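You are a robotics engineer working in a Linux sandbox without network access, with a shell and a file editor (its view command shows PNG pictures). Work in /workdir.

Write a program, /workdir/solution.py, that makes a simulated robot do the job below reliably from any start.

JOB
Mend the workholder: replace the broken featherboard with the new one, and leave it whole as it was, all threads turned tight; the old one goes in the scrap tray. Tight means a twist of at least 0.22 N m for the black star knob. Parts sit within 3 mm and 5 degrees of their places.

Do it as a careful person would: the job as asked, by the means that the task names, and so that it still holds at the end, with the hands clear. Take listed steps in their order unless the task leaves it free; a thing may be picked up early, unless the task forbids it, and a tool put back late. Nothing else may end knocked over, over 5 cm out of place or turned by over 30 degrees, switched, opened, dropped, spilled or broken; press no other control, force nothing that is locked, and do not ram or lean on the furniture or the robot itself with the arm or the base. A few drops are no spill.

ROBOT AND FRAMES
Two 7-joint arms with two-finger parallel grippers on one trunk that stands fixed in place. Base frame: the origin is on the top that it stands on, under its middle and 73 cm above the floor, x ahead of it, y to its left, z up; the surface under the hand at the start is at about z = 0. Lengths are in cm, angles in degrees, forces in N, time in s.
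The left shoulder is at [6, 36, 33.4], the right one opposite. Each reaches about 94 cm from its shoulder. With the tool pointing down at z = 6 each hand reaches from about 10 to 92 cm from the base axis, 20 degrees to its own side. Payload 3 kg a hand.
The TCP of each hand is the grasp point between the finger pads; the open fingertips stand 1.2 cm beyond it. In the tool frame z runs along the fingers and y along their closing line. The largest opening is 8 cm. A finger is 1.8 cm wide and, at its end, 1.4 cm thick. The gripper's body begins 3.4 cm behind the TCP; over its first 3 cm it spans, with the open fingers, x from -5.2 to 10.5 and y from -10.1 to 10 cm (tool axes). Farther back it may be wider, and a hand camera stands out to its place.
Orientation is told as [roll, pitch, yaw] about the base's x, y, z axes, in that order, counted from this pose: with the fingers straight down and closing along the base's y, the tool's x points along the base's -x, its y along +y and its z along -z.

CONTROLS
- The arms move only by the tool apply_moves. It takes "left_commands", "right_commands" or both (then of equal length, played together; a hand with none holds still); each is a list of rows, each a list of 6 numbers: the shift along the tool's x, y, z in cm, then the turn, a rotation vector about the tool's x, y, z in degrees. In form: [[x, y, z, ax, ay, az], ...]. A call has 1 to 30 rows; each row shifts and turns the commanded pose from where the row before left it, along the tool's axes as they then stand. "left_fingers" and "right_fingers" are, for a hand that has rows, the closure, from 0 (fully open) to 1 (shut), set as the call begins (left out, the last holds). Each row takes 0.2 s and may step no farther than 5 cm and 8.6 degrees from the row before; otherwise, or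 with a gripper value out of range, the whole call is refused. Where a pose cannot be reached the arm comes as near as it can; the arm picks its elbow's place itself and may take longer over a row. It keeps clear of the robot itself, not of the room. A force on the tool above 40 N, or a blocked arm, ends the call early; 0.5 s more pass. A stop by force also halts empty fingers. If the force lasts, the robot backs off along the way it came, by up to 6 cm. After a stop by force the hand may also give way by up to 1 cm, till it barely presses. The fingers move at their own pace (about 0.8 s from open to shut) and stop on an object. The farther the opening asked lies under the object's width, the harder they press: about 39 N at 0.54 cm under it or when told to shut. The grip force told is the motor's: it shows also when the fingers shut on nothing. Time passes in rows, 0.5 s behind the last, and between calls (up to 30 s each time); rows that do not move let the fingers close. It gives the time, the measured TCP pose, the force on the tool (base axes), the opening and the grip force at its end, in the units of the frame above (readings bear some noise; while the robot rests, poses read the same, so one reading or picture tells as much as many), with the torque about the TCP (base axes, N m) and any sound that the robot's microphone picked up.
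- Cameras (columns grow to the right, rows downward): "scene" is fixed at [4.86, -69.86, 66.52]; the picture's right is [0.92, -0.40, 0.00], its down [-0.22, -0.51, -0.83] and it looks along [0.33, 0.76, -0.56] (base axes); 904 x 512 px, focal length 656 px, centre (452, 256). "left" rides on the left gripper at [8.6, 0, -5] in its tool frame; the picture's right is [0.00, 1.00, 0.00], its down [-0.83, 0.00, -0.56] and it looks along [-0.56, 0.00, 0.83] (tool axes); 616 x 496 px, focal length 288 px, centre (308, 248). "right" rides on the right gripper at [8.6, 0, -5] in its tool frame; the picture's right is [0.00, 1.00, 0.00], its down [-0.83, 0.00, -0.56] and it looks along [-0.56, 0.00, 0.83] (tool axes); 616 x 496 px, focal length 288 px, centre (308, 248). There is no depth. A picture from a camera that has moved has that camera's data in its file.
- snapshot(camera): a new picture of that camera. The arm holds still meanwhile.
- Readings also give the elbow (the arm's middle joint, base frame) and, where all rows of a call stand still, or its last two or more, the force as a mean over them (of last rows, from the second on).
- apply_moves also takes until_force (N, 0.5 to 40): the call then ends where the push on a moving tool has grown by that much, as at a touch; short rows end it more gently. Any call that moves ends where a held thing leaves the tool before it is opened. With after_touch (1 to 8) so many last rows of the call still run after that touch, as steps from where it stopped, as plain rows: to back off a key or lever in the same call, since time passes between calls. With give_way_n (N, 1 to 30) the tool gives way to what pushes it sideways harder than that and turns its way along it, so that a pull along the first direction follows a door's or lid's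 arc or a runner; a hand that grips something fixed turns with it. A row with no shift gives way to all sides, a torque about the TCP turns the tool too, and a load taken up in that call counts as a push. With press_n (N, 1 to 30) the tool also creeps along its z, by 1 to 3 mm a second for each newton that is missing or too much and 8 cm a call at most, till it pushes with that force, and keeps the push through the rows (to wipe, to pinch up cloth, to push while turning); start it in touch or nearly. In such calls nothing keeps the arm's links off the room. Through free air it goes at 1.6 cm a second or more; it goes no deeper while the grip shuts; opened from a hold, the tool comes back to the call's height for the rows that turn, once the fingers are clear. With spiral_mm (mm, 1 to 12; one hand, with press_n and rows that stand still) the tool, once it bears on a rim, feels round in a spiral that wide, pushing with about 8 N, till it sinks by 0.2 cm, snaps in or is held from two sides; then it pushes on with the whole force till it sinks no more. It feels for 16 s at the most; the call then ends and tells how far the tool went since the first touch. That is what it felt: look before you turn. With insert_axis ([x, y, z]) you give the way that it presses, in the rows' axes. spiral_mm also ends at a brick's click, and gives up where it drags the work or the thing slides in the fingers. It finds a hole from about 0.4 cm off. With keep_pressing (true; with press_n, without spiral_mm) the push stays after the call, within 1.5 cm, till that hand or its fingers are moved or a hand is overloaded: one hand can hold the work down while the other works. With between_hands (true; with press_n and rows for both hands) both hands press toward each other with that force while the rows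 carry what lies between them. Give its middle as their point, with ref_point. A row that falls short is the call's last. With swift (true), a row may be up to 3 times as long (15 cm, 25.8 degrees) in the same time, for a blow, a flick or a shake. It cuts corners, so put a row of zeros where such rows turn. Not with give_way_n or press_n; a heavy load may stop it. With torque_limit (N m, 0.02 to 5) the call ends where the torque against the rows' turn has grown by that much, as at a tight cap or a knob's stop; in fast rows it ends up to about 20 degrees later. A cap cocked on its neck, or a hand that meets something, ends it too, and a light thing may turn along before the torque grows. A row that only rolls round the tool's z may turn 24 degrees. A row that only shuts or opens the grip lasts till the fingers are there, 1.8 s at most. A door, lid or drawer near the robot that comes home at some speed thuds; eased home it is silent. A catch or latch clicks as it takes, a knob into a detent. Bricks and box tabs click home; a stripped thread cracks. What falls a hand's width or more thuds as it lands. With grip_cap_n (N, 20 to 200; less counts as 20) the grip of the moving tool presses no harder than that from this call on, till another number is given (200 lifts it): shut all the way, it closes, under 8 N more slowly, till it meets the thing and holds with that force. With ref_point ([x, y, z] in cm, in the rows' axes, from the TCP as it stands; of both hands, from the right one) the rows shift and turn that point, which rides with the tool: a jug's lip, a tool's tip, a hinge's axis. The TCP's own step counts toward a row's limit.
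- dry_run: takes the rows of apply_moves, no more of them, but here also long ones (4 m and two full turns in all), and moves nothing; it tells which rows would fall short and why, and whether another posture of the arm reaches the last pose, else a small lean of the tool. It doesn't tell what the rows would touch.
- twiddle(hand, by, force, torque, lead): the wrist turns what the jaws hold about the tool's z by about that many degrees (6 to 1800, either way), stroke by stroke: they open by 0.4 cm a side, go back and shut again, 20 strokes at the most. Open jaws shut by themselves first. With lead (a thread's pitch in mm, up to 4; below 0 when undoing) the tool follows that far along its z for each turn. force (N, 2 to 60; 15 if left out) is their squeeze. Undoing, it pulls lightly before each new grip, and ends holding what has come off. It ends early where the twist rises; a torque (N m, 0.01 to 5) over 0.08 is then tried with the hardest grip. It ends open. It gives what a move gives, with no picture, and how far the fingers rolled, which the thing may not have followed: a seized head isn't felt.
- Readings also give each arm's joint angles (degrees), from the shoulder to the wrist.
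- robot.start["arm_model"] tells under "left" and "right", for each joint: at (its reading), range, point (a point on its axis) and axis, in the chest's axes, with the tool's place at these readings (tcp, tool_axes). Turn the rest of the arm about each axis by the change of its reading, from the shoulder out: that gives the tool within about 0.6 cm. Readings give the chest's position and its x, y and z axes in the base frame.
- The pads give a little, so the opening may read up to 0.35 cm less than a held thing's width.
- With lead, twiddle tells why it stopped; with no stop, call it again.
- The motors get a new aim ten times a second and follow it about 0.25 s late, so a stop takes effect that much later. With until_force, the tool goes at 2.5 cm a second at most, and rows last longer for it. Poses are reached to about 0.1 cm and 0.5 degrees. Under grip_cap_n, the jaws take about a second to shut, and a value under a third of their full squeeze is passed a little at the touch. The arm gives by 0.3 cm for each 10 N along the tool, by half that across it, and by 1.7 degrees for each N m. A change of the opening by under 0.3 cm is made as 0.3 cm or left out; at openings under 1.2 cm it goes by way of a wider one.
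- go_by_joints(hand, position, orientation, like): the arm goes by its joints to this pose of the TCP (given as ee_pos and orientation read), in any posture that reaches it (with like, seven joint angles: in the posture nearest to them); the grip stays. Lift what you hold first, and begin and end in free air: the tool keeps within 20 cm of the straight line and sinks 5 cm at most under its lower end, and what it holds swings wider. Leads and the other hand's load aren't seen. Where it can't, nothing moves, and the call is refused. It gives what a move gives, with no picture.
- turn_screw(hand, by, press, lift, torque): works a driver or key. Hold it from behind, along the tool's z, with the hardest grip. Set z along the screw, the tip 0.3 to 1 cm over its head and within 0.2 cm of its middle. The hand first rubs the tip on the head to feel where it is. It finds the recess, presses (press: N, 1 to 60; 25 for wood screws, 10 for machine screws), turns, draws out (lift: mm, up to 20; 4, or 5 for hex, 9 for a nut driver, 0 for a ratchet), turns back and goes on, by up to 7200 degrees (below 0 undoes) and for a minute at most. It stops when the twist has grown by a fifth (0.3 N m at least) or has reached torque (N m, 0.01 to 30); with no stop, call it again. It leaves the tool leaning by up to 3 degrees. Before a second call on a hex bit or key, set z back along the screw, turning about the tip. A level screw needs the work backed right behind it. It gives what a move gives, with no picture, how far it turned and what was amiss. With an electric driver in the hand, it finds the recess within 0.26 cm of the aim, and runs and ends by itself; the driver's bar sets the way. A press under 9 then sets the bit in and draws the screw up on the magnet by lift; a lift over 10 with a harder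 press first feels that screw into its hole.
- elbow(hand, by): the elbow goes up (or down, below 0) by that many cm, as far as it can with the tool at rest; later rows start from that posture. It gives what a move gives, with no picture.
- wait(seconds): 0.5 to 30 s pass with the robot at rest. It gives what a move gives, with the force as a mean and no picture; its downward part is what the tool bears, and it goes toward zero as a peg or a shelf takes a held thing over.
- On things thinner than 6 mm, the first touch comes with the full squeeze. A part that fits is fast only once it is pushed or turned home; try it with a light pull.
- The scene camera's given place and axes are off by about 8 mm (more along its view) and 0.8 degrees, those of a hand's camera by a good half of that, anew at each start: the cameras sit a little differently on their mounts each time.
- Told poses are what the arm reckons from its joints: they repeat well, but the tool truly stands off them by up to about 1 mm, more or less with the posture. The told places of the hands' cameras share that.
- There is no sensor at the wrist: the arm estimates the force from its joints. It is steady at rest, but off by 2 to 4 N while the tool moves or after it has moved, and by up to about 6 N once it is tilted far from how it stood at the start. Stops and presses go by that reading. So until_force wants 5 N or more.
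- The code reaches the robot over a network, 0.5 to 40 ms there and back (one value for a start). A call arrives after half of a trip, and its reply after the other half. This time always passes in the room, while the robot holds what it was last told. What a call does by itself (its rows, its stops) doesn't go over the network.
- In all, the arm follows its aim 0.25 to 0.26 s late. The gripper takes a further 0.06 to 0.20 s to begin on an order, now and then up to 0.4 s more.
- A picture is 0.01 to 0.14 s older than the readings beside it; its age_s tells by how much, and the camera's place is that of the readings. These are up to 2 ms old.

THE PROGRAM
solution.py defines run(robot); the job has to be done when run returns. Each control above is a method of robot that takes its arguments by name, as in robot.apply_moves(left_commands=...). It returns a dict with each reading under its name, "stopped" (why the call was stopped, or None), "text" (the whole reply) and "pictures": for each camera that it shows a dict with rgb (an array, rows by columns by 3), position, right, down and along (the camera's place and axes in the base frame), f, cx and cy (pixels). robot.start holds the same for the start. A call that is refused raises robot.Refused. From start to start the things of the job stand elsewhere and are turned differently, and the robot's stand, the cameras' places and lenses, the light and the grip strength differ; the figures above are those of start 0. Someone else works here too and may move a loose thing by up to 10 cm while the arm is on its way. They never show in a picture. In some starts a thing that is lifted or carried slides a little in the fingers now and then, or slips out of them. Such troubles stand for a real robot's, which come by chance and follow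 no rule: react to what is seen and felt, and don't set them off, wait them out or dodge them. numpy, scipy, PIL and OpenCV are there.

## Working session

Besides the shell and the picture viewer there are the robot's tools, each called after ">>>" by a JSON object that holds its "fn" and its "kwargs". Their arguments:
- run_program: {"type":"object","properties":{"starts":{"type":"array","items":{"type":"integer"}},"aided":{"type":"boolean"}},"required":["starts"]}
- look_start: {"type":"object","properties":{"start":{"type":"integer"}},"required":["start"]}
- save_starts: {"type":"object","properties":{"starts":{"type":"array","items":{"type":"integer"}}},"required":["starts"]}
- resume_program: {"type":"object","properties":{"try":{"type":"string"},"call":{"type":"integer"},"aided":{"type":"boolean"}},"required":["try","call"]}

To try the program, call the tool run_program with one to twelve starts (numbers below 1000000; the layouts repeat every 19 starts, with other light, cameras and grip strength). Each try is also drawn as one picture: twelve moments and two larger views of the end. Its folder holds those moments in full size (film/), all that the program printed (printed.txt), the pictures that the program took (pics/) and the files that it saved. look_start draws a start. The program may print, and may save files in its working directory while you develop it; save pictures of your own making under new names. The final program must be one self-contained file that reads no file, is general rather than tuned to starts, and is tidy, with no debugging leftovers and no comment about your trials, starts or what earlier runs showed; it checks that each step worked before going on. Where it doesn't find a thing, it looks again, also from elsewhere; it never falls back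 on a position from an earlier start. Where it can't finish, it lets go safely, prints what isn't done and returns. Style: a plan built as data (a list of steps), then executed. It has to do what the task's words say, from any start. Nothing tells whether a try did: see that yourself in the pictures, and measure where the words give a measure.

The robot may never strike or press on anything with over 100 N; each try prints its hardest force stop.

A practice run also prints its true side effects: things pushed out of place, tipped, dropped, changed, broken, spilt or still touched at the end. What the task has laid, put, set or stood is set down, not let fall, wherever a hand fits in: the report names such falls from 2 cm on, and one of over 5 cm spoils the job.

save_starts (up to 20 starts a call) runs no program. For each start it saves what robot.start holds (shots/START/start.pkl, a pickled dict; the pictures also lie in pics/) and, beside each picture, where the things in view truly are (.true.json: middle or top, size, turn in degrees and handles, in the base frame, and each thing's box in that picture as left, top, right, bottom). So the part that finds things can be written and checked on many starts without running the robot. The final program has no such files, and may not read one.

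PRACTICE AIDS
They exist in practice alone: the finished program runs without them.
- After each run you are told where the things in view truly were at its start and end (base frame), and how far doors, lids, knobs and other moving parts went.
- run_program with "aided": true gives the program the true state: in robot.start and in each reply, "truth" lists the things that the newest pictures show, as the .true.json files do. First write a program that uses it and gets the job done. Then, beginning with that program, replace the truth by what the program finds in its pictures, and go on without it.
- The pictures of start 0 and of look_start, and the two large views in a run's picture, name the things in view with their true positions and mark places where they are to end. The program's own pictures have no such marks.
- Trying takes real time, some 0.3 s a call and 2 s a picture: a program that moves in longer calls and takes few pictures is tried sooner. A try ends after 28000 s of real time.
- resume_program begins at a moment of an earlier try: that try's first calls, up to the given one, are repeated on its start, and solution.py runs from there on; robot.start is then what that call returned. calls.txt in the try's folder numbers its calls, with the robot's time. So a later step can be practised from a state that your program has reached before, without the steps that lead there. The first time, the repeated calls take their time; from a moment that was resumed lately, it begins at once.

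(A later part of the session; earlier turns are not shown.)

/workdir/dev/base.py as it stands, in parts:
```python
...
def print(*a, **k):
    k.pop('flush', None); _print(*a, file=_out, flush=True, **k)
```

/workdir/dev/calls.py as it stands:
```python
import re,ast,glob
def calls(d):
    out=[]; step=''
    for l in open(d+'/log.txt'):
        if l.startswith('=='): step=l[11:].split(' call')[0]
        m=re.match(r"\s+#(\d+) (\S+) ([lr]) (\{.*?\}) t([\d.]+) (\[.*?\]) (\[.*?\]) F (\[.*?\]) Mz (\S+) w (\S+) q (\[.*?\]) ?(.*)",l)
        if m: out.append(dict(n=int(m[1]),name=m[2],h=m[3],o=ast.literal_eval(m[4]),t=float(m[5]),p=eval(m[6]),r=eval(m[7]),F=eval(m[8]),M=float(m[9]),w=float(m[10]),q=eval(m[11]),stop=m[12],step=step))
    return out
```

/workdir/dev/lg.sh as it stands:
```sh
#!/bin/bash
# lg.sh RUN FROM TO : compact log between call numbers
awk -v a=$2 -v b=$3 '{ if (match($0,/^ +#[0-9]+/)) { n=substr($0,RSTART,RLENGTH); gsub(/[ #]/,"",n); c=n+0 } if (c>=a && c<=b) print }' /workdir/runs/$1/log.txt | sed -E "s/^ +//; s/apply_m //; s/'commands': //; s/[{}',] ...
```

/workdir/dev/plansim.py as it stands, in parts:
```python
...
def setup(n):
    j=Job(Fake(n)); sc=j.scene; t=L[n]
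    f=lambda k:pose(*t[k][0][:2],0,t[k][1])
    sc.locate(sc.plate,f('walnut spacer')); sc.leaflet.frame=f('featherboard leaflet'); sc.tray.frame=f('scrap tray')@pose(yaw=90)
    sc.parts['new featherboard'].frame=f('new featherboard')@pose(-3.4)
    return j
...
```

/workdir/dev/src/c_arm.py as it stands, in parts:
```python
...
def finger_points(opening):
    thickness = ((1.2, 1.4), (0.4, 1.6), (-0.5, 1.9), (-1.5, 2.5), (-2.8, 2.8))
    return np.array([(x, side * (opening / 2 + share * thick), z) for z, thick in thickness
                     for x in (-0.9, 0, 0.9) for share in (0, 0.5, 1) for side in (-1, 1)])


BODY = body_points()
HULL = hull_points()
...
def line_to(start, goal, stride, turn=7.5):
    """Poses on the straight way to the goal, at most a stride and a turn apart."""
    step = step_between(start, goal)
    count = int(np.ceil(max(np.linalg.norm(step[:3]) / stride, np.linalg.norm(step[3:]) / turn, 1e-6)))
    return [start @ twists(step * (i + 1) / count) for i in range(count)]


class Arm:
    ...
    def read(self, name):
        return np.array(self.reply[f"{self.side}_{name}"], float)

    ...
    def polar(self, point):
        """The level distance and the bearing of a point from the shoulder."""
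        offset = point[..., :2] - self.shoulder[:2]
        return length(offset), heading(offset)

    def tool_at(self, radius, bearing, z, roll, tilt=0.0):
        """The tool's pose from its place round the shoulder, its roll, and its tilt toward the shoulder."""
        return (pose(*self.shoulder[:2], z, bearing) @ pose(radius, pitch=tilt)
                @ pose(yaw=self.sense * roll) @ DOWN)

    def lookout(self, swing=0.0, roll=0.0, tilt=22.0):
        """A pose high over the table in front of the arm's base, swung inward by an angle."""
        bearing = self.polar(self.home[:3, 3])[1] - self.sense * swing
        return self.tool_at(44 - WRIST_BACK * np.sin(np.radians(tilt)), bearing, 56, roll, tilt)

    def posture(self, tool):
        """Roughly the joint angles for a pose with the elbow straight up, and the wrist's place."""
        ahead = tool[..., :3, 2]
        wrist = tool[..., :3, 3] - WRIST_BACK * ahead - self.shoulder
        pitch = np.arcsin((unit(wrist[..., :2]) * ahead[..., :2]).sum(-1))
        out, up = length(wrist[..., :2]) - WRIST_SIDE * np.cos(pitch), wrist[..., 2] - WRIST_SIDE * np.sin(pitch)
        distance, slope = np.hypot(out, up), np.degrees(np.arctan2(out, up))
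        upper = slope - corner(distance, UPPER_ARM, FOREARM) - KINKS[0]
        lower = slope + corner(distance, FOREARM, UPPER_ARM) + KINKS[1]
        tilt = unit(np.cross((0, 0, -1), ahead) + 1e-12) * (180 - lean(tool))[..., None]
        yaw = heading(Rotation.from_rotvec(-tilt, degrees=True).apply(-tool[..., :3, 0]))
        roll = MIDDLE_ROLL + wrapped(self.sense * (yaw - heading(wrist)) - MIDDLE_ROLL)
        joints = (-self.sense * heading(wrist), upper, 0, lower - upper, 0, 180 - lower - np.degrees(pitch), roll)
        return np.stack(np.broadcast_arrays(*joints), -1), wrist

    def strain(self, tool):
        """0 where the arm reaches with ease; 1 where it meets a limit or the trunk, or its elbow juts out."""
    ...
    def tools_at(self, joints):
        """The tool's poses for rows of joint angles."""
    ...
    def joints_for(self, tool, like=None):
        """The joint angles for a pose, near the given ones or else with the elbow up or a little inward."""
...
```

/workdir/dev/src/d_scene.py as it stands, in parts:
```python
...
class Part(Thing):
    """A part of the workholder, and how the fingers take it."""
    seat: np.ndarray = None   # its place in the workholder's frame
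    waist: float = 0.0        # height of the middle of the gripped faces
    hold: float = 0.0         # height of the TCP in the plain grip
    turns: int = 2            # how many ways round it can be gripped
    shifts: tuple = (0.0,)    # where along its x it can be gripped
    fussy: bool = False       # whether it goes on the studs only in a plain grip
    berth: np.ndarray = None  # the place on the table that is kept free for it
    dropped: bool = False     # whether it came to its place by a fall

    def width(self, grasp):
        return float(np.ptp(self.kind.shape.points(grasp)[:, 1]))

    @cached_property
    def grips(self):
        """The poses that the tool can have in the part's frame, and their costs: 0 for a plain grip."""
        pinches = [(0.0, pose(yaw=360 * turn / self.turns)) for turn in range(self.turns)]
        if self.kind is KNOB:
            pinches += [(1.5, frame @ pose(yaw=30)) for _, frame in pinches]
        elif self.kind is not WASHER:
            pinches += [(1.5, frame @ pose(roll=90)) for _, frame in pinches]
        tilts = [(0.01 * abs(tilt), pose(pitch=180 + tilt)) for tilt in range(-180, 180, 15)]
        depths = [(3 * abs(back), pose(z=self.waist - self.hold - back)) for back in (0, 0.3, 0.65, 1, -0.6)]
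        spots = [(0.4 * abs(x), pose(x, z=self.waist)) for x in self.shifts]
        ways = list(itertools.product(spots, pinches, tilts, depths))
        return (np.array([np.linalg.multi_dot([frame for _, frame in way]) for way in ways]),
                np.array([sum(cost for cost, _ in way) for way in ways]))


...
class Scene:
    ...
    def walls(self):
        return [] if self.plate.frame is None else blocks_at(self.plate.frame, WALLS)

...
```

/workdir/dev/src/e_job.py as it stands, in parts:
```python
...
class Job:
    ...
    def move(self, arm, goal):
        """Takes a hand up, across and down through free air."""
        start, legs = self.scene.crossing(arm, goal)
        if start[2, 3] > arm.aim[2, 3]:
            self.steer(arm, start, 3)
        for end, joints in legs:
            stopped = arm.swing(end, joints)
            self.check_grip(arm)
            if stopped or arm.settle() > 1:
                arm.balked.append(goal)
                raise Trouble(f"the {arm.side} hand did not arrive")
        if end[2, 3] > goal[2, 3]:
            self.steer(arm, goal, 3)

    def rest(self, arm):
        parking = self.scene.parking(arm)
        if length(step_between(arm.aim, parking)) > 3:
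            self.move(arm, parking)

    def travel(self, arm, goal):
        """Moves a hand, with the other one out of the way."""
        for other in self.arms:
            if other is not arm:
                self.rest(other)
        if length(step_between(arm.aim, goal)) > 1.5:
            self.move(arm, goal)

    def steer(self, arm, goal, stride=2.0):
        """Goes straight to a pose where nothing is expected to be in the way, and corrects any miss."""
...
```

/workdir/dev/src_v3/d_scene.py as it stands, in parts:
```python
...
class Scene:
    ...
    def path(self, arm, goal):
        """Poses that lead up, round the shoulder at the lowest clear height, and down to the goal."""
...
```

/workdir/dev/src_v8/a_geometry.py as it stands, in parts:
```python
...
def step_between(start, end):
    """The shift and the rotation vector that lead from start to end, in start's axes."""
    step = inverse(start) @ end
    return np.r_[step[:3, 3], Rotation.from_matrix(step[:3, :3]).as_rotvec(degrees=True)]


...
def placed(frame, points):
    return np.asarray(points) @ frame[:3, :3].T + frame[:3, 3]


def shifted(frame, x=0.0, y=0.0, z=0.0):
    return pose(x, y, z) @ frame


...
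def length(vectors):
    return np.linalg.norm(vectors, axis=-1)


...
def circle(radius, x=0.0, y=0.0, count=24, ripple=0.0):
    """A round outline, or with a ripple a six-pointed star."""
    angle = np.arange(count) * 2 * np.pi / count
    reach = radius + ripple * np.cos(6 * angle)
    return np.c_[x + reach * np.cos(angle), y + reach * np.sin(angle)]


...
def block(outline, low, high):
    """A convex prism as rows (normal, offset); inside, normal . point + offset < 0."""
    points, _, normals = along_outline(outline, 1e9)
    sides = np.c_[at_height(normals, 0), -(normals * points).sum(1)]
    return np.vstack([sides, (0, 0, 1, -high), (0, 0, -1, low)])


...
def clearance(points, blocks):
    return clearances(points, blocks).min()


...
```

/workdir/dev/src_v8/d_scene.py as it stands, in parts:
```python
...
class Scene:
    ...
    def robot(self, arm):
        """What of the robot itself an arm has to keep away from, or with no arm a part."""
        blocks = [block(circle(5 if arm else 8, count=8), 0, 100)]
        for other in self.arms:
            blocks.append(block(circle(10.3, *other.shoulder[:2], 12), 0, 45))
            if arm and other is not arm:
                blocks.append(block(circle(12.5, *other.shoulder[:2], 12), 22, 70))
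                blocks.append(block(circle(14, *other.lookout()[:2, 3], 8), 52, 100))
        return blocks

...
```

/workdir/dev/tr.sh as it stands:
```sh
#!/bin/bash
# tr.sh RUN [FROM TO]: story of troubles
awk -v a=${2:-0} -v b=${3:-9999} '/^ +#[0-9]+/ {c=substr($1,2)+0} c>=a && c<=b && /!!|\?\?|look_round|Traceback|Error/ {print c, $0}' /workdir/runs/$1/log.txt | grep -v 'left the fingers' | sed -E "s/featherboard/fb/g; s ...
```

```bash
cd /workdir && for d in runs/037_*; do echo "--- $d refused $(grep -c REFUSED $d/log.txt) otherarm $(grep -c 'other arm' $d/log.txt) slips $(grep -c 'left the fingers' $d/log.txt) tight $(grep -c 'STOP the twist at the wrist rose' $d/log.txt)"; N=8 dev/tr.sh $(basename $d) | grep -v "LR"; for n in $(grep "passed its limit" $d/log.txt | awk '{print substr($1,2)}'); do Q=1 W=150 dev/lg.sh $(basename $d) $((n-1)) $((n+1)) | grep '^#' | sed -E 's/the force on the tool passed its limit at/LIMIT/; s/\(the readings.*//'; done; done
python3 - <<'EOF'
import sys; sys.path.insert(0,'dev')
import glob
from calls import calls
import numpy as np
print("large forces in free air")
for d in sorted(glob.glob('runs/037_*')):
    for c in calls(d):
        if c['p'][2]>12.5 and np.linalg.norm(c['F'])>8: print(d,c['n'],c['name'],c['h'],c['p'],c['F'],c['step'])
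EOF
```

```text
--- runs/037_start120 refused 1 otherarm 1 slips 0 tight 2
141 look_in_hand left : the front knob does not sit in the fingers as it should
142 look_in_hand left : the front knob does not sit in the fingers as it should
151 REFUSED go_by_joints it found no way there; nothing moved
152 look_round front knob : the left hand did not arrive
#373 l 12 t780 [40.4 6.75 9.89] [0 0.2 34.4] F [-0.1 -1.6 -0.5] w 5.24 q [38 11 2 147 -0 23 75] 
#374 l 1 fingers: 1 t781 [40.55 6.54 9.88] [0 0.2 33.8] F [-1.1 -1.5 -1.5] w 3.72 q [38 11 2 146 -0 23 74] STOP r1 the force on the tool passed its li
#375 l 10 torque_limit: 0.6 t783.5 [40.56 6.53 9.79] [0 0.4 153.8] F [3.7 -7 0.5] w 4.08 q [-2 15 38 146 -23 24 -149] 
#424 l 12 t900.1 [40.4 14.73 10.15] [-0.1 0.3 42.6] F [-0.3 -2.5 0.2] w 5.24 q [24 5 7 155 -1 20 75] 
#425 l 1 fingers: 1 t901 [40.56 14.54 10.21] [-0.2 0.2 42.1] F [-1.9 -1.3 -1.1] w 3.72 q [24 5 7 155 -1 20 75] STOP r1 the force on the tool passed it
#426 l 10 torque_limit: 0.6 t903.5 [40.55 14.53 10.1] [-0.2 0.4 162.2] F [-0.4 -4.5 0.5] w 4.04 q [1 6 29 155 -9 20 -159] 
--- runs/037_start192 refused 0 otherarm 0 slips 1 tight 2
334 take rear washer studs : the fingers did not get the rear washer or not it alone
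--- runs/037_start193 refused 0 otherarm 0 slips 0 tight 2
--- runs/037_start194 refused 0 otherarm 0 slips 0 tight 2
171 ?? crossing options 11 cost 1.16 legs 2
281 ?? crossing options 11 cost 1.18 legs 2
#354 r 9 uf: 8 t791.8 [22.99 0.92 10.52] [0.4 0 -134.8] F [0.8 -0.1 1.9] w 3.75 q [60 4 5 155 -2 21 -158] STOP r6 touch
#355 r 30 press_n: 5 t794.2 [22.85 0.64 10.43] [0.1 -0.4 164.9] F [1.1 1.8 0] w 3.75 q [63 4 2 156 1 20 -100] STOP r10 the force on the tool passed it
#356 r 5 uf: 8 t795.4 [22.84 0.63 10.43] [0.1 -0.4 165] F [0.5 0.2 -0.7] w 3.75 q [63 4 2 156 0 20 -100] STOP r3 touch
#424 r 3 uf: 8 t938 [28.53 6.44 11.03] [0 -0.2 -134.4] F [0.9 1 0.3] w 3.75 q [64 12 -1 141 1 27 -164] 
#425 r 9 uf: 8 t939.4 [28.46 6.43 10.6] [-0.1 -0.4 -134.4] F [-0.3 0.2 0.2] w 3.78 q [63 13 -1 141 1 26 -164] STOP r5 the force on the tool passed its
#426 r 30 press_n: 5 t946 [28.2 6.38 10.38] [-0.2 -0.4 -13.7] F [-0.4 -0.9 6.8] w 3.75 q [95 16 -30 141 17 26 64] 
--- runs/037_start199 refused 0 otherarm 0 slips 0 tight 2
208 ?? crossing options 18 cost 2.59 legs 1
353 start_thread right front knob : the thread did not take the front knob
#351 r 9 uf: 8 t804.6 [29.39 7.69 10.57] [0 -0.4 -134.9] F [0.8 -1.5 -0.3] w 3.73 q [62 15 -0 138 0 27 -164] STOP r7 touch
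#352 r 30 press_n: 5 t805.5 [29.56 7.62 10.48] [-0.1 0 -139.4] F [0.4 -0.9 -2.5] w 3.73 q [62 15 -1 138 1 27 -160] STOP r2 the force on the tool passe
#353 r 5 uf: 8 t807 [29.56 7.63 11.21] [0.2 0.1 -139.4] F [-0.1 -1.2 -2] w 3.73 q [63 14 -1 138 0 28 -159] 
--- runs/037_start201 refused 4 otherarm 0 slips 0 tight 2
220 REFUSED go_by_joints it found no way there; nothing moved
222 ?? crossing options 16 cost 2.72 legs 1
224 REFUSED go_by_joints it found no way there; nothing moved
226 REFUSED go_by_joints it found no way there; nothing moved
230 REFUSED go_by_joints it found no way there; nothing moved
--- runs/037_start202 refused 2 otherarm 0 slips 0 tight 2
150 REFUSED go_by_joints it found no way there; nothing moved
312 REFUSED go_by_joints it found no way there; nothing moved
--- runs/037_start203 refused 0 otherarm 0 slips 0 tight 2
--- runs/037_start205 refused 0 otherarm 0 slips 1 tight 2
78 look_in_hand left : the rear knob does not sit in the fingers as it should
79 look_in_hand left : the rear knob does not sit in the fingers as it should
--- runs/037_start206 refused 2 otherarm 0 slips 0 tight 2
239 REFUSED go_by_joints it found no way there; nothing moved
242 REFUSED go_by_joints it found no way there; nothing moved
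--- runs/037_start216 refused 0 otherarm 0 slips 0 tight 2
276 take orange fb studs : something is in the way of the orange fb
#316 l 8 uf: 8 t719.9 [35.66 36.45 9.57] [-0.2 0 -60.2] F [-2.3 -0.6 1.5] w 2.69 q [-38 -9 46 173 27 15 -79] STOP r5 touch
#317 l 10 press_n: 8 spiral_mm: 4 t723.8 [35.54 36.36 7.82] [-0.1 0 -60.2] F [-1.6 -2.1 2.3] w 2.66 q [-45 -3 49 174 16 9 -72] STOP r10 the force on t
#318 l 1 fingers: 0.5 t724.8 [35.54 36.36 7.82] [-0.1 0 -60.2] F [-2.4 -0.8 0.4] w 3.95 q [-45 -3 49 174 16 9 -72] 
--- runs/037_start93 refused 3 otherarm 0 slips 1 tight 2
235 REFUSED go_by_joints it found no way there; nothing moved
239 REFUSED go_by_joints it found no way there; nothing moved
244 REFUSED go_by_joints it found no way there; nothing moved
494 twist_tight right rear knob : the rear knob does not get tight
large forces in free air
```

```bash
cd /workdir && for r in 037_start120 037_start201 037_start202 037_start206 037_start93; do echo "=== $r"; grep -E "^ +#[0-9]+ (go_by|apply)|REFUSED|  X " runs/$r/log.txt | grep -E -B1 -A2 "REFUSED" | sed -E "s/^ +//; s/[{}',]//g; s/ Mz [-0-9.]+ w [0-9.]+//; s/like: \[[^]]*\]//" | cut -c1-170; done; Q=1 W=190 dev/lg.sh 037_start93 480 500 | grep -v "^T"
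```

```text
=== 037_start120
#150 go_by_j l position: [21.06 -10.18 24.0]  t317.2 [21.06 -10.23 24.0] [0.0 0.0 -121.2] F [-2.1 0.0 0.0] q [67.0 -3.0 5.0 137.0 0.0 46.0 -50.0] 
!! REFUSED go_by_joints it found no way there; nothing moved
#152 apply_m l commands: 18 until_force: 15.0 t323.3 [14.84 -12.4 24.06] [0.1 -0.2 -35.5] F [0.7 -0.5 1.1] q [67.0 -2.0 13.0 136.0 0.0 46.0 44.0] 
X [left hand out of reach approached as far as the arm can: row 16 (row 16: the arm would meet the other arm; short by 0.2 cm and 3.0 degrees)]
=== 037_start201
#219 go_by_j r position: [32.74 28.56 30.0]  t471.1 [32.72 28.55 30.01] [0.1 0.1 117.6] F [0.0 -0.8 0.4] q [68.0 29.0 -0.0 83.0 0.0 68.0 -50.0] 
!! REFUSED go_by_joints it found no way there; nothing moved
#221 apply_m r commands: 12 until_force: 15.0 t484.8 [30.91 35.88 18.99] [0.0 -0.1 27.9] F [-1.5 -0.9 -1.1] q [34.0 74.0 76.0 63.0 -70.0 85.0 67.0] 
#223 go_by_j r position: [32.44 28.52 19.0]  t491.9 [32.48 28.52 19.0] [-0.2 -0.2 27.9] F [-1.0 -0.8 -0.8] q [67.0 34.0 1.0 90.0 -1.0 55.0 40.0] 
!! REFUSED go_by_joints it found no way there; nothing moved
#225 apply_m r commands: 15 until_force: 15.0 t498.6 [31.45 30.47 18.97] [-0.1 -0.1 118.3] F [-0.6 -1.1 -0.3] q [55.0 38.0 18.0 86.0 -13.0 58.0 -42.0] 
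!! REFUSED go_by_joints it found no way there; nothing moved
#227 apply_m r commands: 15 until_force: 15.0 t505.2 [32.36 33.99 19.1] [0.1 0.0 -151.8] F [0.0 -0.9 -0.3] q [45.0 51.0 37.0 71.0 -31.0 67.0 -125.0] 
#229 go_by_j r position: [28.9 26.65 19.0]  t510.1 [28.88 26.66 19.05] [-0.2 0.1 168.1] F [-0.6 -0.7 -0.4] q [67.0 29.0 3.0 99.0 -2.0 52.0 -97.0] 
!! REFUSED go_by_joints it found no way there; nothing moved
#231 apply_m r commands: 6 until_force: 15.0 t518.1 [31.08 32.34 13.43] [0.3 -0.1 159.3] F [-1.2 0.0 -0.8] q [44.0 51.0 35.0 80.0 -31.0 59.0 -74.0] 
#233 apply_m r commands: 1 fingers: 0.16 t523.9 [31.08 32.33 13.44] [0.2 -0.1 159.3] F [-1.2 0.0 -0.6] q [44.0 51.0 35.0 80.0 -31.0 59.0 -74.0] 
=== 037_start202
#150 apply_m l commands: 12 until_force: 25.0 t309.5 [40.51 -0.53 13.48] [0.0 0.0 -164.7] F [-0.2 -1.0 -0.8] q [46.0 12.0 1.0 137.0 -0.0 31.0 -118.0] 
!! REFUSED go_by_joints it found no way there; nothing moved
#151 apply_m l commands: 12 until_force: 15.0 t322.9 [28.6 -27.5 13.51] [0.0 0.0 -164.7] F [0.7 -0.4 0.8] q [52.0 38.0 22.0 98.0 -18.0 48.0 -84.0] 
#153 apply_m l commands: 1 t326.3 [28.7 -27.54 13.46] [0.0 0.0 -165.2] F [0.2 -0.8 0.2] q [51.0 38.0 22.0 97.0 -18.0 48.0 -84.0] 
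--
#311 go_by_j l position: [40.55 -8.45 19.51]  t649.3 [40.52 -8.43 19.49] [0.2 0.1 -60.6] F [-0.3 -0.7 -0.8] q [53.0 13.0 -1.0 124.0 0.0 44.0 -8.0] 
!! REFUSED go_by_joints it found no way there; nothing moved
#313 apply_m l commands: 18 until_force: 15.0 t663.6 [28.53 -27.55 13.52] [-0.1 0.1 -165.3] F [1.4 -0.8 -1.0] q [51.0 38.0 22.0 97.0 -18.0 49.0 -84.0] 
#315 apply_m l commands: 1 fingers: 0.49 t667.6 [28.54 -27.54 13.51] [-0.1 0.1 -165.2] F [1.2 -0.7 -0.7] q [51.0 38.0 22.0 97.0 -18.0 49.0 -84.0] 
=== 037_start206
#239 go_by_j r position: [33.22 -59.92 56.0]  t502.2 [33.13 -59.9 55.99] [0.1 21.9 -41.2] F [1.0 -0.1 0.2] q [-40.0 -17.0 -2.0 101.0 -0.0 118.0 0.0] 
!! REFUSED go_by_joints it found no way there; nothing moved
#240 apply_m l commands: 29 until_force: 15.0 t533.9 [28.53 -26.53 13.48] [0.0 0.1 -138.5] F [0.9 -0.4 0.6] q [46.0 37.0 27.0 100.0 -22.0 48.0 -55.0] 
#242 apply_m l commands: 1 fingers: 0.16 t539.7 [28.52 -26.51 13.44] [-0.1 0.1 -138.5] F [0.8 -0.4 0.2] q [46.0 37.0 27.0 100.0 -22.0 48.0 -55.0] 
!! REFUSED go_by_joints it found no way there; nothing moved
#243 apply_m l commands: 6 until_force: 15.0 t541.5 [28.56 -26.41 13.53] [-0.3 0.0 -98.3] F [-1.1 -0.3 0.1] q [52.0 36.0 20.0 100.0 -16.0 47.0 -19.0] 
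#244 apply_m l commands: 6 t543.2 [28.58 -26.44 4.99] [0.1 0.1 -98.5] F [0.4 -0.8 1.9] q [54.0 45.0 17.0 99.0 -19.0 40.0 -17.0] 
=== 037_start93
#235 apply_m l commands: 2 t477.9 [39.47 32.16 21.97] [-0.1 -0.1 -51.7] F [0.9 -0.9 -1.4] q [7.0 -28.0 -0.0 165.0 0.0 43.0 -45.0] 
!! REFUSED go_by_joints it found no way there; nothing moved
#236 apply_m l commands: 28 until_force: 15.0 t508.4 [30.53 -33.13 21.92] [-0.2 0.1 -73.4] F [2.4 -0.7 1.0] q [54.0 42.0 23.0 76.0 -17.0 65.0 5.0] 
#237 apply_m l commands: 3 t509.8 [30.35 -33.06 13.44] [0.2 0.0 -73.9] F [1.0 -1.5 -0.2] q [49.0 50.0 30.0 79.0 -27.0 58.0 10.0] 
#239 apply_m l commands: 1 fingers: 0.16 t515.6 [30.39 -33.04 13.47] [0.2 0.0 -73.9] F [1.1 -1.6 -1.0] q [49.0 50.0 30.0 79.0 -27.0 58.0 10.0] 
!! REFUSED go_by_joints it found no way there; nothing moved
#240 apply_m l commands: 6 until_force: 15.0 t517.7 [30.44 -33.18 13.48] [0.0 0.2 -33.7] F [0.2 -1.7 -1.3] q [50.0 50.0 28.0 78.0 -25.0 58.0 49.0] 
#241 apply_m l commands: 6 t519.4 [30.38 -33.11 5.0] [0.0 0.1 -33.8] F [2.1 0.0 1.0] q [52.0 58.0 25.0 77.0 -27.0 51.0 50.0] 
--
#244 apply_m l commands: 10 t525.7 [30.39 -33.11 13.55] [0.0 0.1 -33.8] F [0.8 -2.2 -2.2] q [51.0 49.0 27.0 79.0 -24.0 58.0 49.0] 
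!! REFUSED go_by_joints it found no way there; nothing moved
#245 apply_m l commands: 24 until_force: 15.0 t531.1 [31.64 -33.37 13.51] [0.1 -0.2 -179.6] F [1.9 -1.9 -1.2] q [37.0 60.0 49.0 75.0 -45.0 66.0 -89.0] 
#247 apply_m l commands: 1 t535.3 [31.54 -33.27 13.49] [0.3 0.2 179.4] F [1.4 -1.5 -0.8] q [37.0 59.0 49.0 76.0 -46.0 65.0 -90.0] 
#480 r 3 t1097.6 [40.49 9.49 10.31] [0.1 0 -160] F [1.7 -0.5 1.1] w 5.24 q [44 25 9 123 -7 33 -142] 
#481 r 1 fingers: 1 t1099 [40.47 9.62 10.34] [0 0 -160] F [0.8 1.6 1.2] w 3.72 q [44 25 9 123 -7 33 -142] 
#482 twiddle r by: 480 force: 30 lead: 1.25 torque: 0.5 t1130.2 [40.47 9.59 10.07] [0.6 0.4 79.7] F [0.9 0.2 -0.4] w 5.76 q [48 25 5 122 -3 34 -25] 
X [fingers rolled: 480 strokes: 4]
#483 r 1 fingers: 0.35 t1131.1 [40.47 9.59 10.06] [0.6 0.4 79.7] F [0.9 0.2 -0.4] w 5.15 q [48 25 5 122 -3 34 -25] 
#484 r 7 t1133.2 [40.57 9.48 10.07] [0.1 0 -160] F [0.9 -0.3 0.6] w 5.15 q [24 28 28 122 -22 35 -132] 
#485 r 1 fingers: 1 t1135.3 [40.46 9.62 10.13] [0 0 -160] F [0.2 5 1.7] w 3.72 q [24 28 28 122 -22 35 -132] 
#486 twiddle r by: 480 force: 30 lead: 1.25 torque: 0.5 t1166.8 [40.45 9.53 9.86] [-0.5 0.2 79.5] F [1.2 -0.1 0.3] w 5.76 q [46 25 7 123 -6 32 -22] 
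X [fingers rolled: 480 strokes: 4]
#487 r 1 fingers: 0.35 t1167.8 [40.45 9.53 9.86] [-0.5 0.2 79.5] F [1.1 -0.1 0.3] w 5.17 q [46 25 7 123 -6 32 -22] 
#488 r 7 t1169.7 [40.56 9.54 9.82] [-0.1 0.1 -159.8] F [1.4 2.7 0.6] w 5.17 q [22 29 31 122 -25 35 -130] 
#489 r 1 fingers: 1 t1170.6 [40.5 9.62 9.82] [-0.2 0.1 -160.2] F [1 4 1.2] w 3.76 q [22 29 30 122 -25 35 -130] 
#490 twiddle r by: 480 force: 30 lead: 1.25 torque: 0.5 t1201.8 [40.5 9.65 9.54] [0.4 -0.3 79] F [0 1.4 -0.2] w 5.78 q [45 26 8 122 -5 32 -22] 
X [fingers rolled: 480 strokes: 4]
#491 r 1 fingers: 0.35 t1202.7 [40.5 9.65 9.54] [0.4 -0.3 79] F [0 1.4 -0.1] w 5.17 q [45 26 8 122 -5 32 -22] 
#492 r 7 t1204.6 [40.47 9.47 9.65] [0.1 -0.3 -160.5] F [-0.8 0.6 1.9] Mz -0.3 w 5.17 q [21 30 31 122 -26 36 -129] 
#493 r 1 fingers: 1 t1206.2 [40.41 9.62 9.62] [-0.1 -0.3 -160.7] F [1 2.8 1.8] w 3.76 q [22 30 31 122 -25 36 -129] 
#494 twiddle r by: 480 force: 30 lead: 1.25 torque: 0.5 t1237.2 [40.48 9.58 9.35] [0.6 0.5 78.9] F [1.7 1.9 -1.6] w 5.78 q [45 26 8 122 -5 33 -22] 
X [fingers rolled: 480 strokes: 4]
!! TROUBLE in twist_tight right rear knob : the rear knob does not get tight
#495 r 1 fingers: 0.12 t1238.1 [40.48 9.58 9.34] [0.6 0.5 78.9] F [1.7 1.9 -1.6] w 7.07 q [45 26 8 122 -5 33 -22] 
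#496 r 2 t1239 [40.5 9.6 13.48] [0.6 0.5 78.9] F [1.4 1.7 -1.2] w 7.07 q [44 21 8 122 -4 38 -23] 
#497 r 3 t1240.4 [40.52 9.62 21.97] [0.6 0.5 78.9] F [2 -0.2 -1.8] w 7.07 q [43 12 10 120 -2 48 -24] 
#498 go_by_j r position: [36.85 -55.05 56] like: [-32 -17 -0 101 -0 118 0] t1243.4 [36.81 -55.06 56.05] [-0.2 22 -31.9] F [1.8 3.2 -0.9] w 7.07 q [-30 -17 -1 101 -0 118 0] 
#499 go_by_j l position: [45.51 9.31 24] like: [34 -5 -0 139 -0 46 -148] t1247.6 [45.5 9.33 24.01] [-0.1 0 177.5] F [1.2 -1.6 -0.9] w 5.47 q [30 -5 4 139 0 46 -149] 
#500 snap s063
```

```bash
cd /workdir && cp dev/src_v8/d_scene.py dev/src/d_scene.py && python3 - <<'EOF'
def sub(p, *pairs):
    s=open(p).read()
    for old,new in pairs:
        assert s.count(old)==1, old
        s=s.replace(old,new)
    open(p,'w').write(s)
sub('dev/src/c_arm.py',
 ('''    def posture(self, tool):
''','''    @cached_property
    def parking(self):
        """Where the hand waits, high enough for the other arm to pass under it."""
        return shifted(self.lookout(), z=20)

    @property
    def parked(self):
        return length(step_between(self.aim, self.parking)) < 3

    def posture(self, tool):
'''))
sub('dev/src/d_scene.py',
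 ("blocks.append(block(circle(14, *other.lookout()[:2, 3], 8), 52, 100))",
  "blocks.append(block(circle(14, *other.parking[:2, 3], 8), other.parking[2, 3] - 4, 120))"))
sub('dev/src/e_job.py',
 ('''        parking = self.scene.parking(arm)
        if length(step_between(arm.aim, parking)) > 3:
            self.move(arm, parking)
''','''        if not arm.parked:
            self.move(arm, arm.lookout())
            self.steer(arm, arm.parking, 3.5)
'''),
 ('''        """Takes a hand up, across and down through free air."""
''','''        """Takes a hand up, across and down through free air."""
        if arm.parked:
            self.steer(arm, arm.lookout(), 3.5)
        if length(step_between(arm.aim, goal)) < 1.5:
            return
'''),
 ('''        if length(step_between(arm.aim, goal)) > 1.5:
            self.move(arm, goal)
''','''        self.move(arm, goal)
'''))
EOF
diff -r dev/src_v8 dev/src; head -18 dev/src/a_geometry.py
cat > /tmp/pk.py <<'EOF'
import sys; sys.argv=['x']
src=open('/workdir/dev/plansim.py').read().split("if __name__")[0]; exec(src)
j=setup(4)
for a in j.arms:
    q=a.joints_for(a.parking); print(a.parking[:3,3], q, a.strain(a.parking), a.joints_for(a.lookout()))
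EOF
python3 /tmp/pk.py; python3 dev/plansim.py | grep -c FAIL; dev/build.sh
```

```text
diff -r dev/src_v8/c_arm.py dev/src/c_arm.py
109c109
<         """A pose high over the table in front of the arm's base; as it is, also the place to rest."""
---
>         """A pose high over the table in front of the arm's base, swung inward by an angle."""
112a113,121
>     @cached_property
>     def parking(self):
>         """Where the hand waits, high enough for the other arm to pass under it."""
>         return shifted(self.lookout(), z=20)
> 
>     @property
>     def parked(self):
>         return length(step_between(self.aim, self.parking)) < 3
> 
196a206,214
>     def release(self, opening):
>         """Opens the fingers. An upright elbow that is bent to its limit locks the arm, so it is swung aside."""
>         self.fingers(opening)
>         if self.joints[3] > self.model["range"][3][1] - 0.5 and abs(self.joints[2]) < 20:
>             upright, outward = self.aim, pose(*self.aim[:3, 3], self.polar(self.aim[:3, 3])[1])
>             self.glide(outward @ pose(pitch=4) @ inverse(outward) @ upright)
>             self.call("elbow", by=-1.5)
>             self.glide(upright)
> 
202c220
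<         """Goes to a pose by the joints, or if that is refused along the same way; gives why it stopped."""
---
>         """Goes to a pose by the joints, or if that is refused warily along the same way; gives why it stopped."""
209,210c227,229
<             return self.follow([tool for leg in zip(corners, corners[1:]) for tool in line_to(*leg, 3)])
<         self.aim = self.aim if stopped else goal
---
>             path = [tool for leg in zip(corners, corners[1:]) for tool in line_to(*leg, 3)]
>             stopped = self.follow(path, until_force=15)
>         self.aim = self.tool if stopped else goal
diff -r dev/src_v8/d_scene.py dev/src/d_scene.py
180c180
<                 blocks.append(block(circle(14, *other.lookout()[:2, 3], 8), 52, 100))
---
>                 blocks.append(block(circle(14, *other.parking[:2, 3], 8), other.parking[2, 3] - 4, 120))
diff -r dev/src_v8/e_job.py dev/src/e_job.py
27a28,31
>         if arm.parked:
>             self.steer(arm, arm.lookout(), 3.5)
>         if length(step_between(arm.aim, goal)) < 1.5:
>             return
41c45
<         if length(step_between(arm.aim, arm.lookout())) > 3:
---
>         if not arm.parked:
42a47
>             self.steer(arm, arm.parking, 3.5)
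49,50c54
<         if length(step_between(arm.aim, goal)) > 1.5:
<             self.move(arm, goal)
---
>         self.move(arm, goal)
73c77
<         arm.fingers(arm.opening + play)
---
>         arm.release(arm.opening + play)
465c469
<         arm.fingers(5.2)
---
>         arm.release(5.2)
524c528
<                 arm.fingers(5.2)
---
>                 arm.release(5.2)
"""Mend the workholder: swap the broken featherboard for the new one.

Lengths are in cm, angles in degrees and forces in N. A pose is a 4 x 4 matrix.
A part's own frame lies on its underside, midway between its holes, with x toward
the feathers. The workholder's frame lies on the table, midway between the studs.
"""
import itertools
from dataclasses import dataclass
from functools import cached_property, reduce

import cv2
import numpy as np
from scipy.optimize import least_squares
from scipy.spatial.transform import Rotation


# ---------------------------------------------------------------- geometry

[42.2 38.2 76. ] [ -3.3  13.4  -0.5  26.7   0.2 158.7  -0.1] 1.8192307692307694 [ -3.5 -17.1  -0.  100.7   0.  118.4  -0. ]
[ 36.  -15.6  76. ] [ 34.4  13.4  -0.2  26.8   0.  158.6  -0. ] 1.8192307692307694 [ 34.2 -17.1   0.  100.8  -0.  118.3   0. ]
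0
2122 solution.py
```

```bash
cd /workdir && cat > /tmp/pk.py <<'EOF'
import sys; sys.argv=['x']
src=open('/workdir/dev/plansim.py').read().split("if __name__")[0]; exec(src)
j=setup(0); a=j.arms[0]; b=a.polar(a.home[:3,3])[1]
def info(tag,t):
    q=a.joints_for(t); P=placed(t,np.vstack([HULL,finger_points(8)]))
    miss=length(step_between(t,a.tools_at(q[None])[0]))
    print(tag, q, 'strain %.2f'%a.strain(t), 'miss %.1f'%miss,'lowest %.0f'%P[:,2].min(),'farthest %.0f'%a.polar(P)[0].max(), 'highest %.0f'%P[:,2].max())
info('lookout',a.lookout())
for r,z,tilt in ((36,66,22),(36,70,22),(36,72,35),(36,74,45),(34,72,30),(38,74,40),(40,74,45),(40,76,50),(38,72,35),(32,72,22),(30,72,10),(28,70,0),(32,74,30)):
    info((r,z,tilt),a.tool_at(r,b,z,0,tilt))
EOF
python3 /tmp/pk.py
python3 - <<'EOF'
import sys; sys.path.insert(0,'/workdir/dev')
import glob, numpy as np
from calls import calls
zs=[]
for d in sorted(glob.glob('/workdir/runs/02[6-9]_*')+glob.glob('/workdir/runs/03[67]_*')):
    try: zs+=[c['p'][2] for c in calls(d) if c['name']=='go_by_j' and abs(c['p'][2]-56)>0.4]
    except Exception: pass
print(np.histogram(zs,[0,15,20,25,31,39,45,50,60,70,100]))
EOF
```

```text
lookout [ 10.4 -17.1  -0.  100.7   0.  118.4  -0. ] strain 0.00 miss 0.0 lowest 55 farthest 53 highest 87
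(36, 66, 22) [ 10.4  -8.5  -0.   75.4   0.  135.1  -0. ] strain 0.00 miss 0.0 lowest 65 farthest 52 highest 97
(36, 70, 22) [ 10.3  -1.6  -0.   59.7   0.  143.9  -0. ] strain 0.53 miss 0.0 lowest 69 farthest 52 highest 101
(36, 72, 35) [ 10.4  18.8  -0.2  26.9   0.  168.1  -0.1] strain 1.82 miss 1.5 lowest 71 farthest 58 highest 101
(36, 74, 45) [ 11.1  20.2  -1.3  26.8  -0.2 174.5  -0.9] strain 1.82 miss 5.0 lowest 73 farthest 62 highest 100
(34, 72, 30) [ 10.3   7.2  -0.   43.7  -0.  159.1  -0. ] strain 1.13 miss 0.0 lowest 71 farthest 54 highest 102
(38, 74, 40) [ 10.8  19.6  -0.8  26.8   0.1 168.5  -0.3] strain 1.82 miss 6.4 lowest 73 farthest 62 highest 102
(40, 74, 45) [ 11.3  21.6  -1.7  26.9  -0.  169.5  -0.9] strain 1.82 miss 8.8 lowest 73 farthest 66 highest 100
(40, 76, 50) [ 15.9  21.7  -8.8  27.5  -3.  173.   -7.1] strain 1.82 miss 11.0 lowest 75 farthest 68 highest 100
(38, 72, 35) [ 10.5  19.6  -0.2  27.2   0.  165.6  -0.1] strain 1.82 miss 3.2 lowest 71 farthest 60 highest 101
(32, 72, 22) [ 10.4  -6.   -0.   60.9   0.  147.1  -0. ] strain 0.49 miss 0.0 lowest 71 farthest 48 highest 103
(30, 72, 10) [ 10.4 -19.2  -0.   76.    0.  133.3  -0. ] strain 0.00 miss 0.0 lowest 71 farthest 40 highest 104
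(28, 70, 0) [ 10.4 -32.5  -0.   92.7   0.  119.8  -0. ] strain 0.00 miss 0.0 lowest 69 farthest 33 highest 102
(32, 74, 30) [ 10.3  12.   -0.   30.9  -0.  167.1  -0. ] strain 1.54 miss 0.0 lowest 73 farthest 52 highest 104
(array([1602,  737,  462,   71,   19,    1,    2,    5,    0,    0]), array([  0,  15,  20,  25,  31,  39,  45,  50,  60,  70, 100]))
```

```bash
cd /workdir && python3 - <<'EOF'
p='dev/src/c_arm.py'; s=open(p).read()
old="        return shifted(self.lookout(), z=20)\n"
assert s.count(old)==1
open(p,'w').write(s.replace(old,"        return self.tool_at(30, self.polar(self.home[:3, 3])[1], 73, 0, 10)\n"))
EOF
cat > /tmp/pk.py <<'EOF'
import sys; sys.argv=['x']
src=open('/workdir/dev/plansim.py').read().split("if __name__")[0]; exec(src)
for n in (4,8):
  j=setup(n)
  for a in j.arms:
    print(a.parking[:3,3], a.joints_for(a.parking), a.strain(np.array(line_to(a.lookout(),a.parking,3.5))), clearance(placed(a.parking,BODY),j.scene.walls()))
EOF
python3 /tmp/pk.py; dev/build.sh
```

```text
[35.9 37.9 73. ] [ -3.5 -17.5  -0.   72.3   0.  135.3   0. ] [0.  0.  0.  0.  0.  0.1] 12.359051066625568
[ 30.8 -19.1  73. ] [ 34.2 -17.6   0.   72.4  -0.  135.2   0. ] [0.  0.  0.  0.  0.  0.1] 7.236055870738824
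[33.4 23.8 73. ] [ 24.1 -17.6  -0.   72.3  -0.  135.2  -0.1] [0.  0.  0.  0.  0.  0.1] 18.182180494049454
[ 35.9 -33.7  73. ] [  4.5 -17.6   0.   72.4   0.  135.2   0. ] [0.  0.  0.  0.  0.  0.1] 28.214205574158292
2122 solution.py
```

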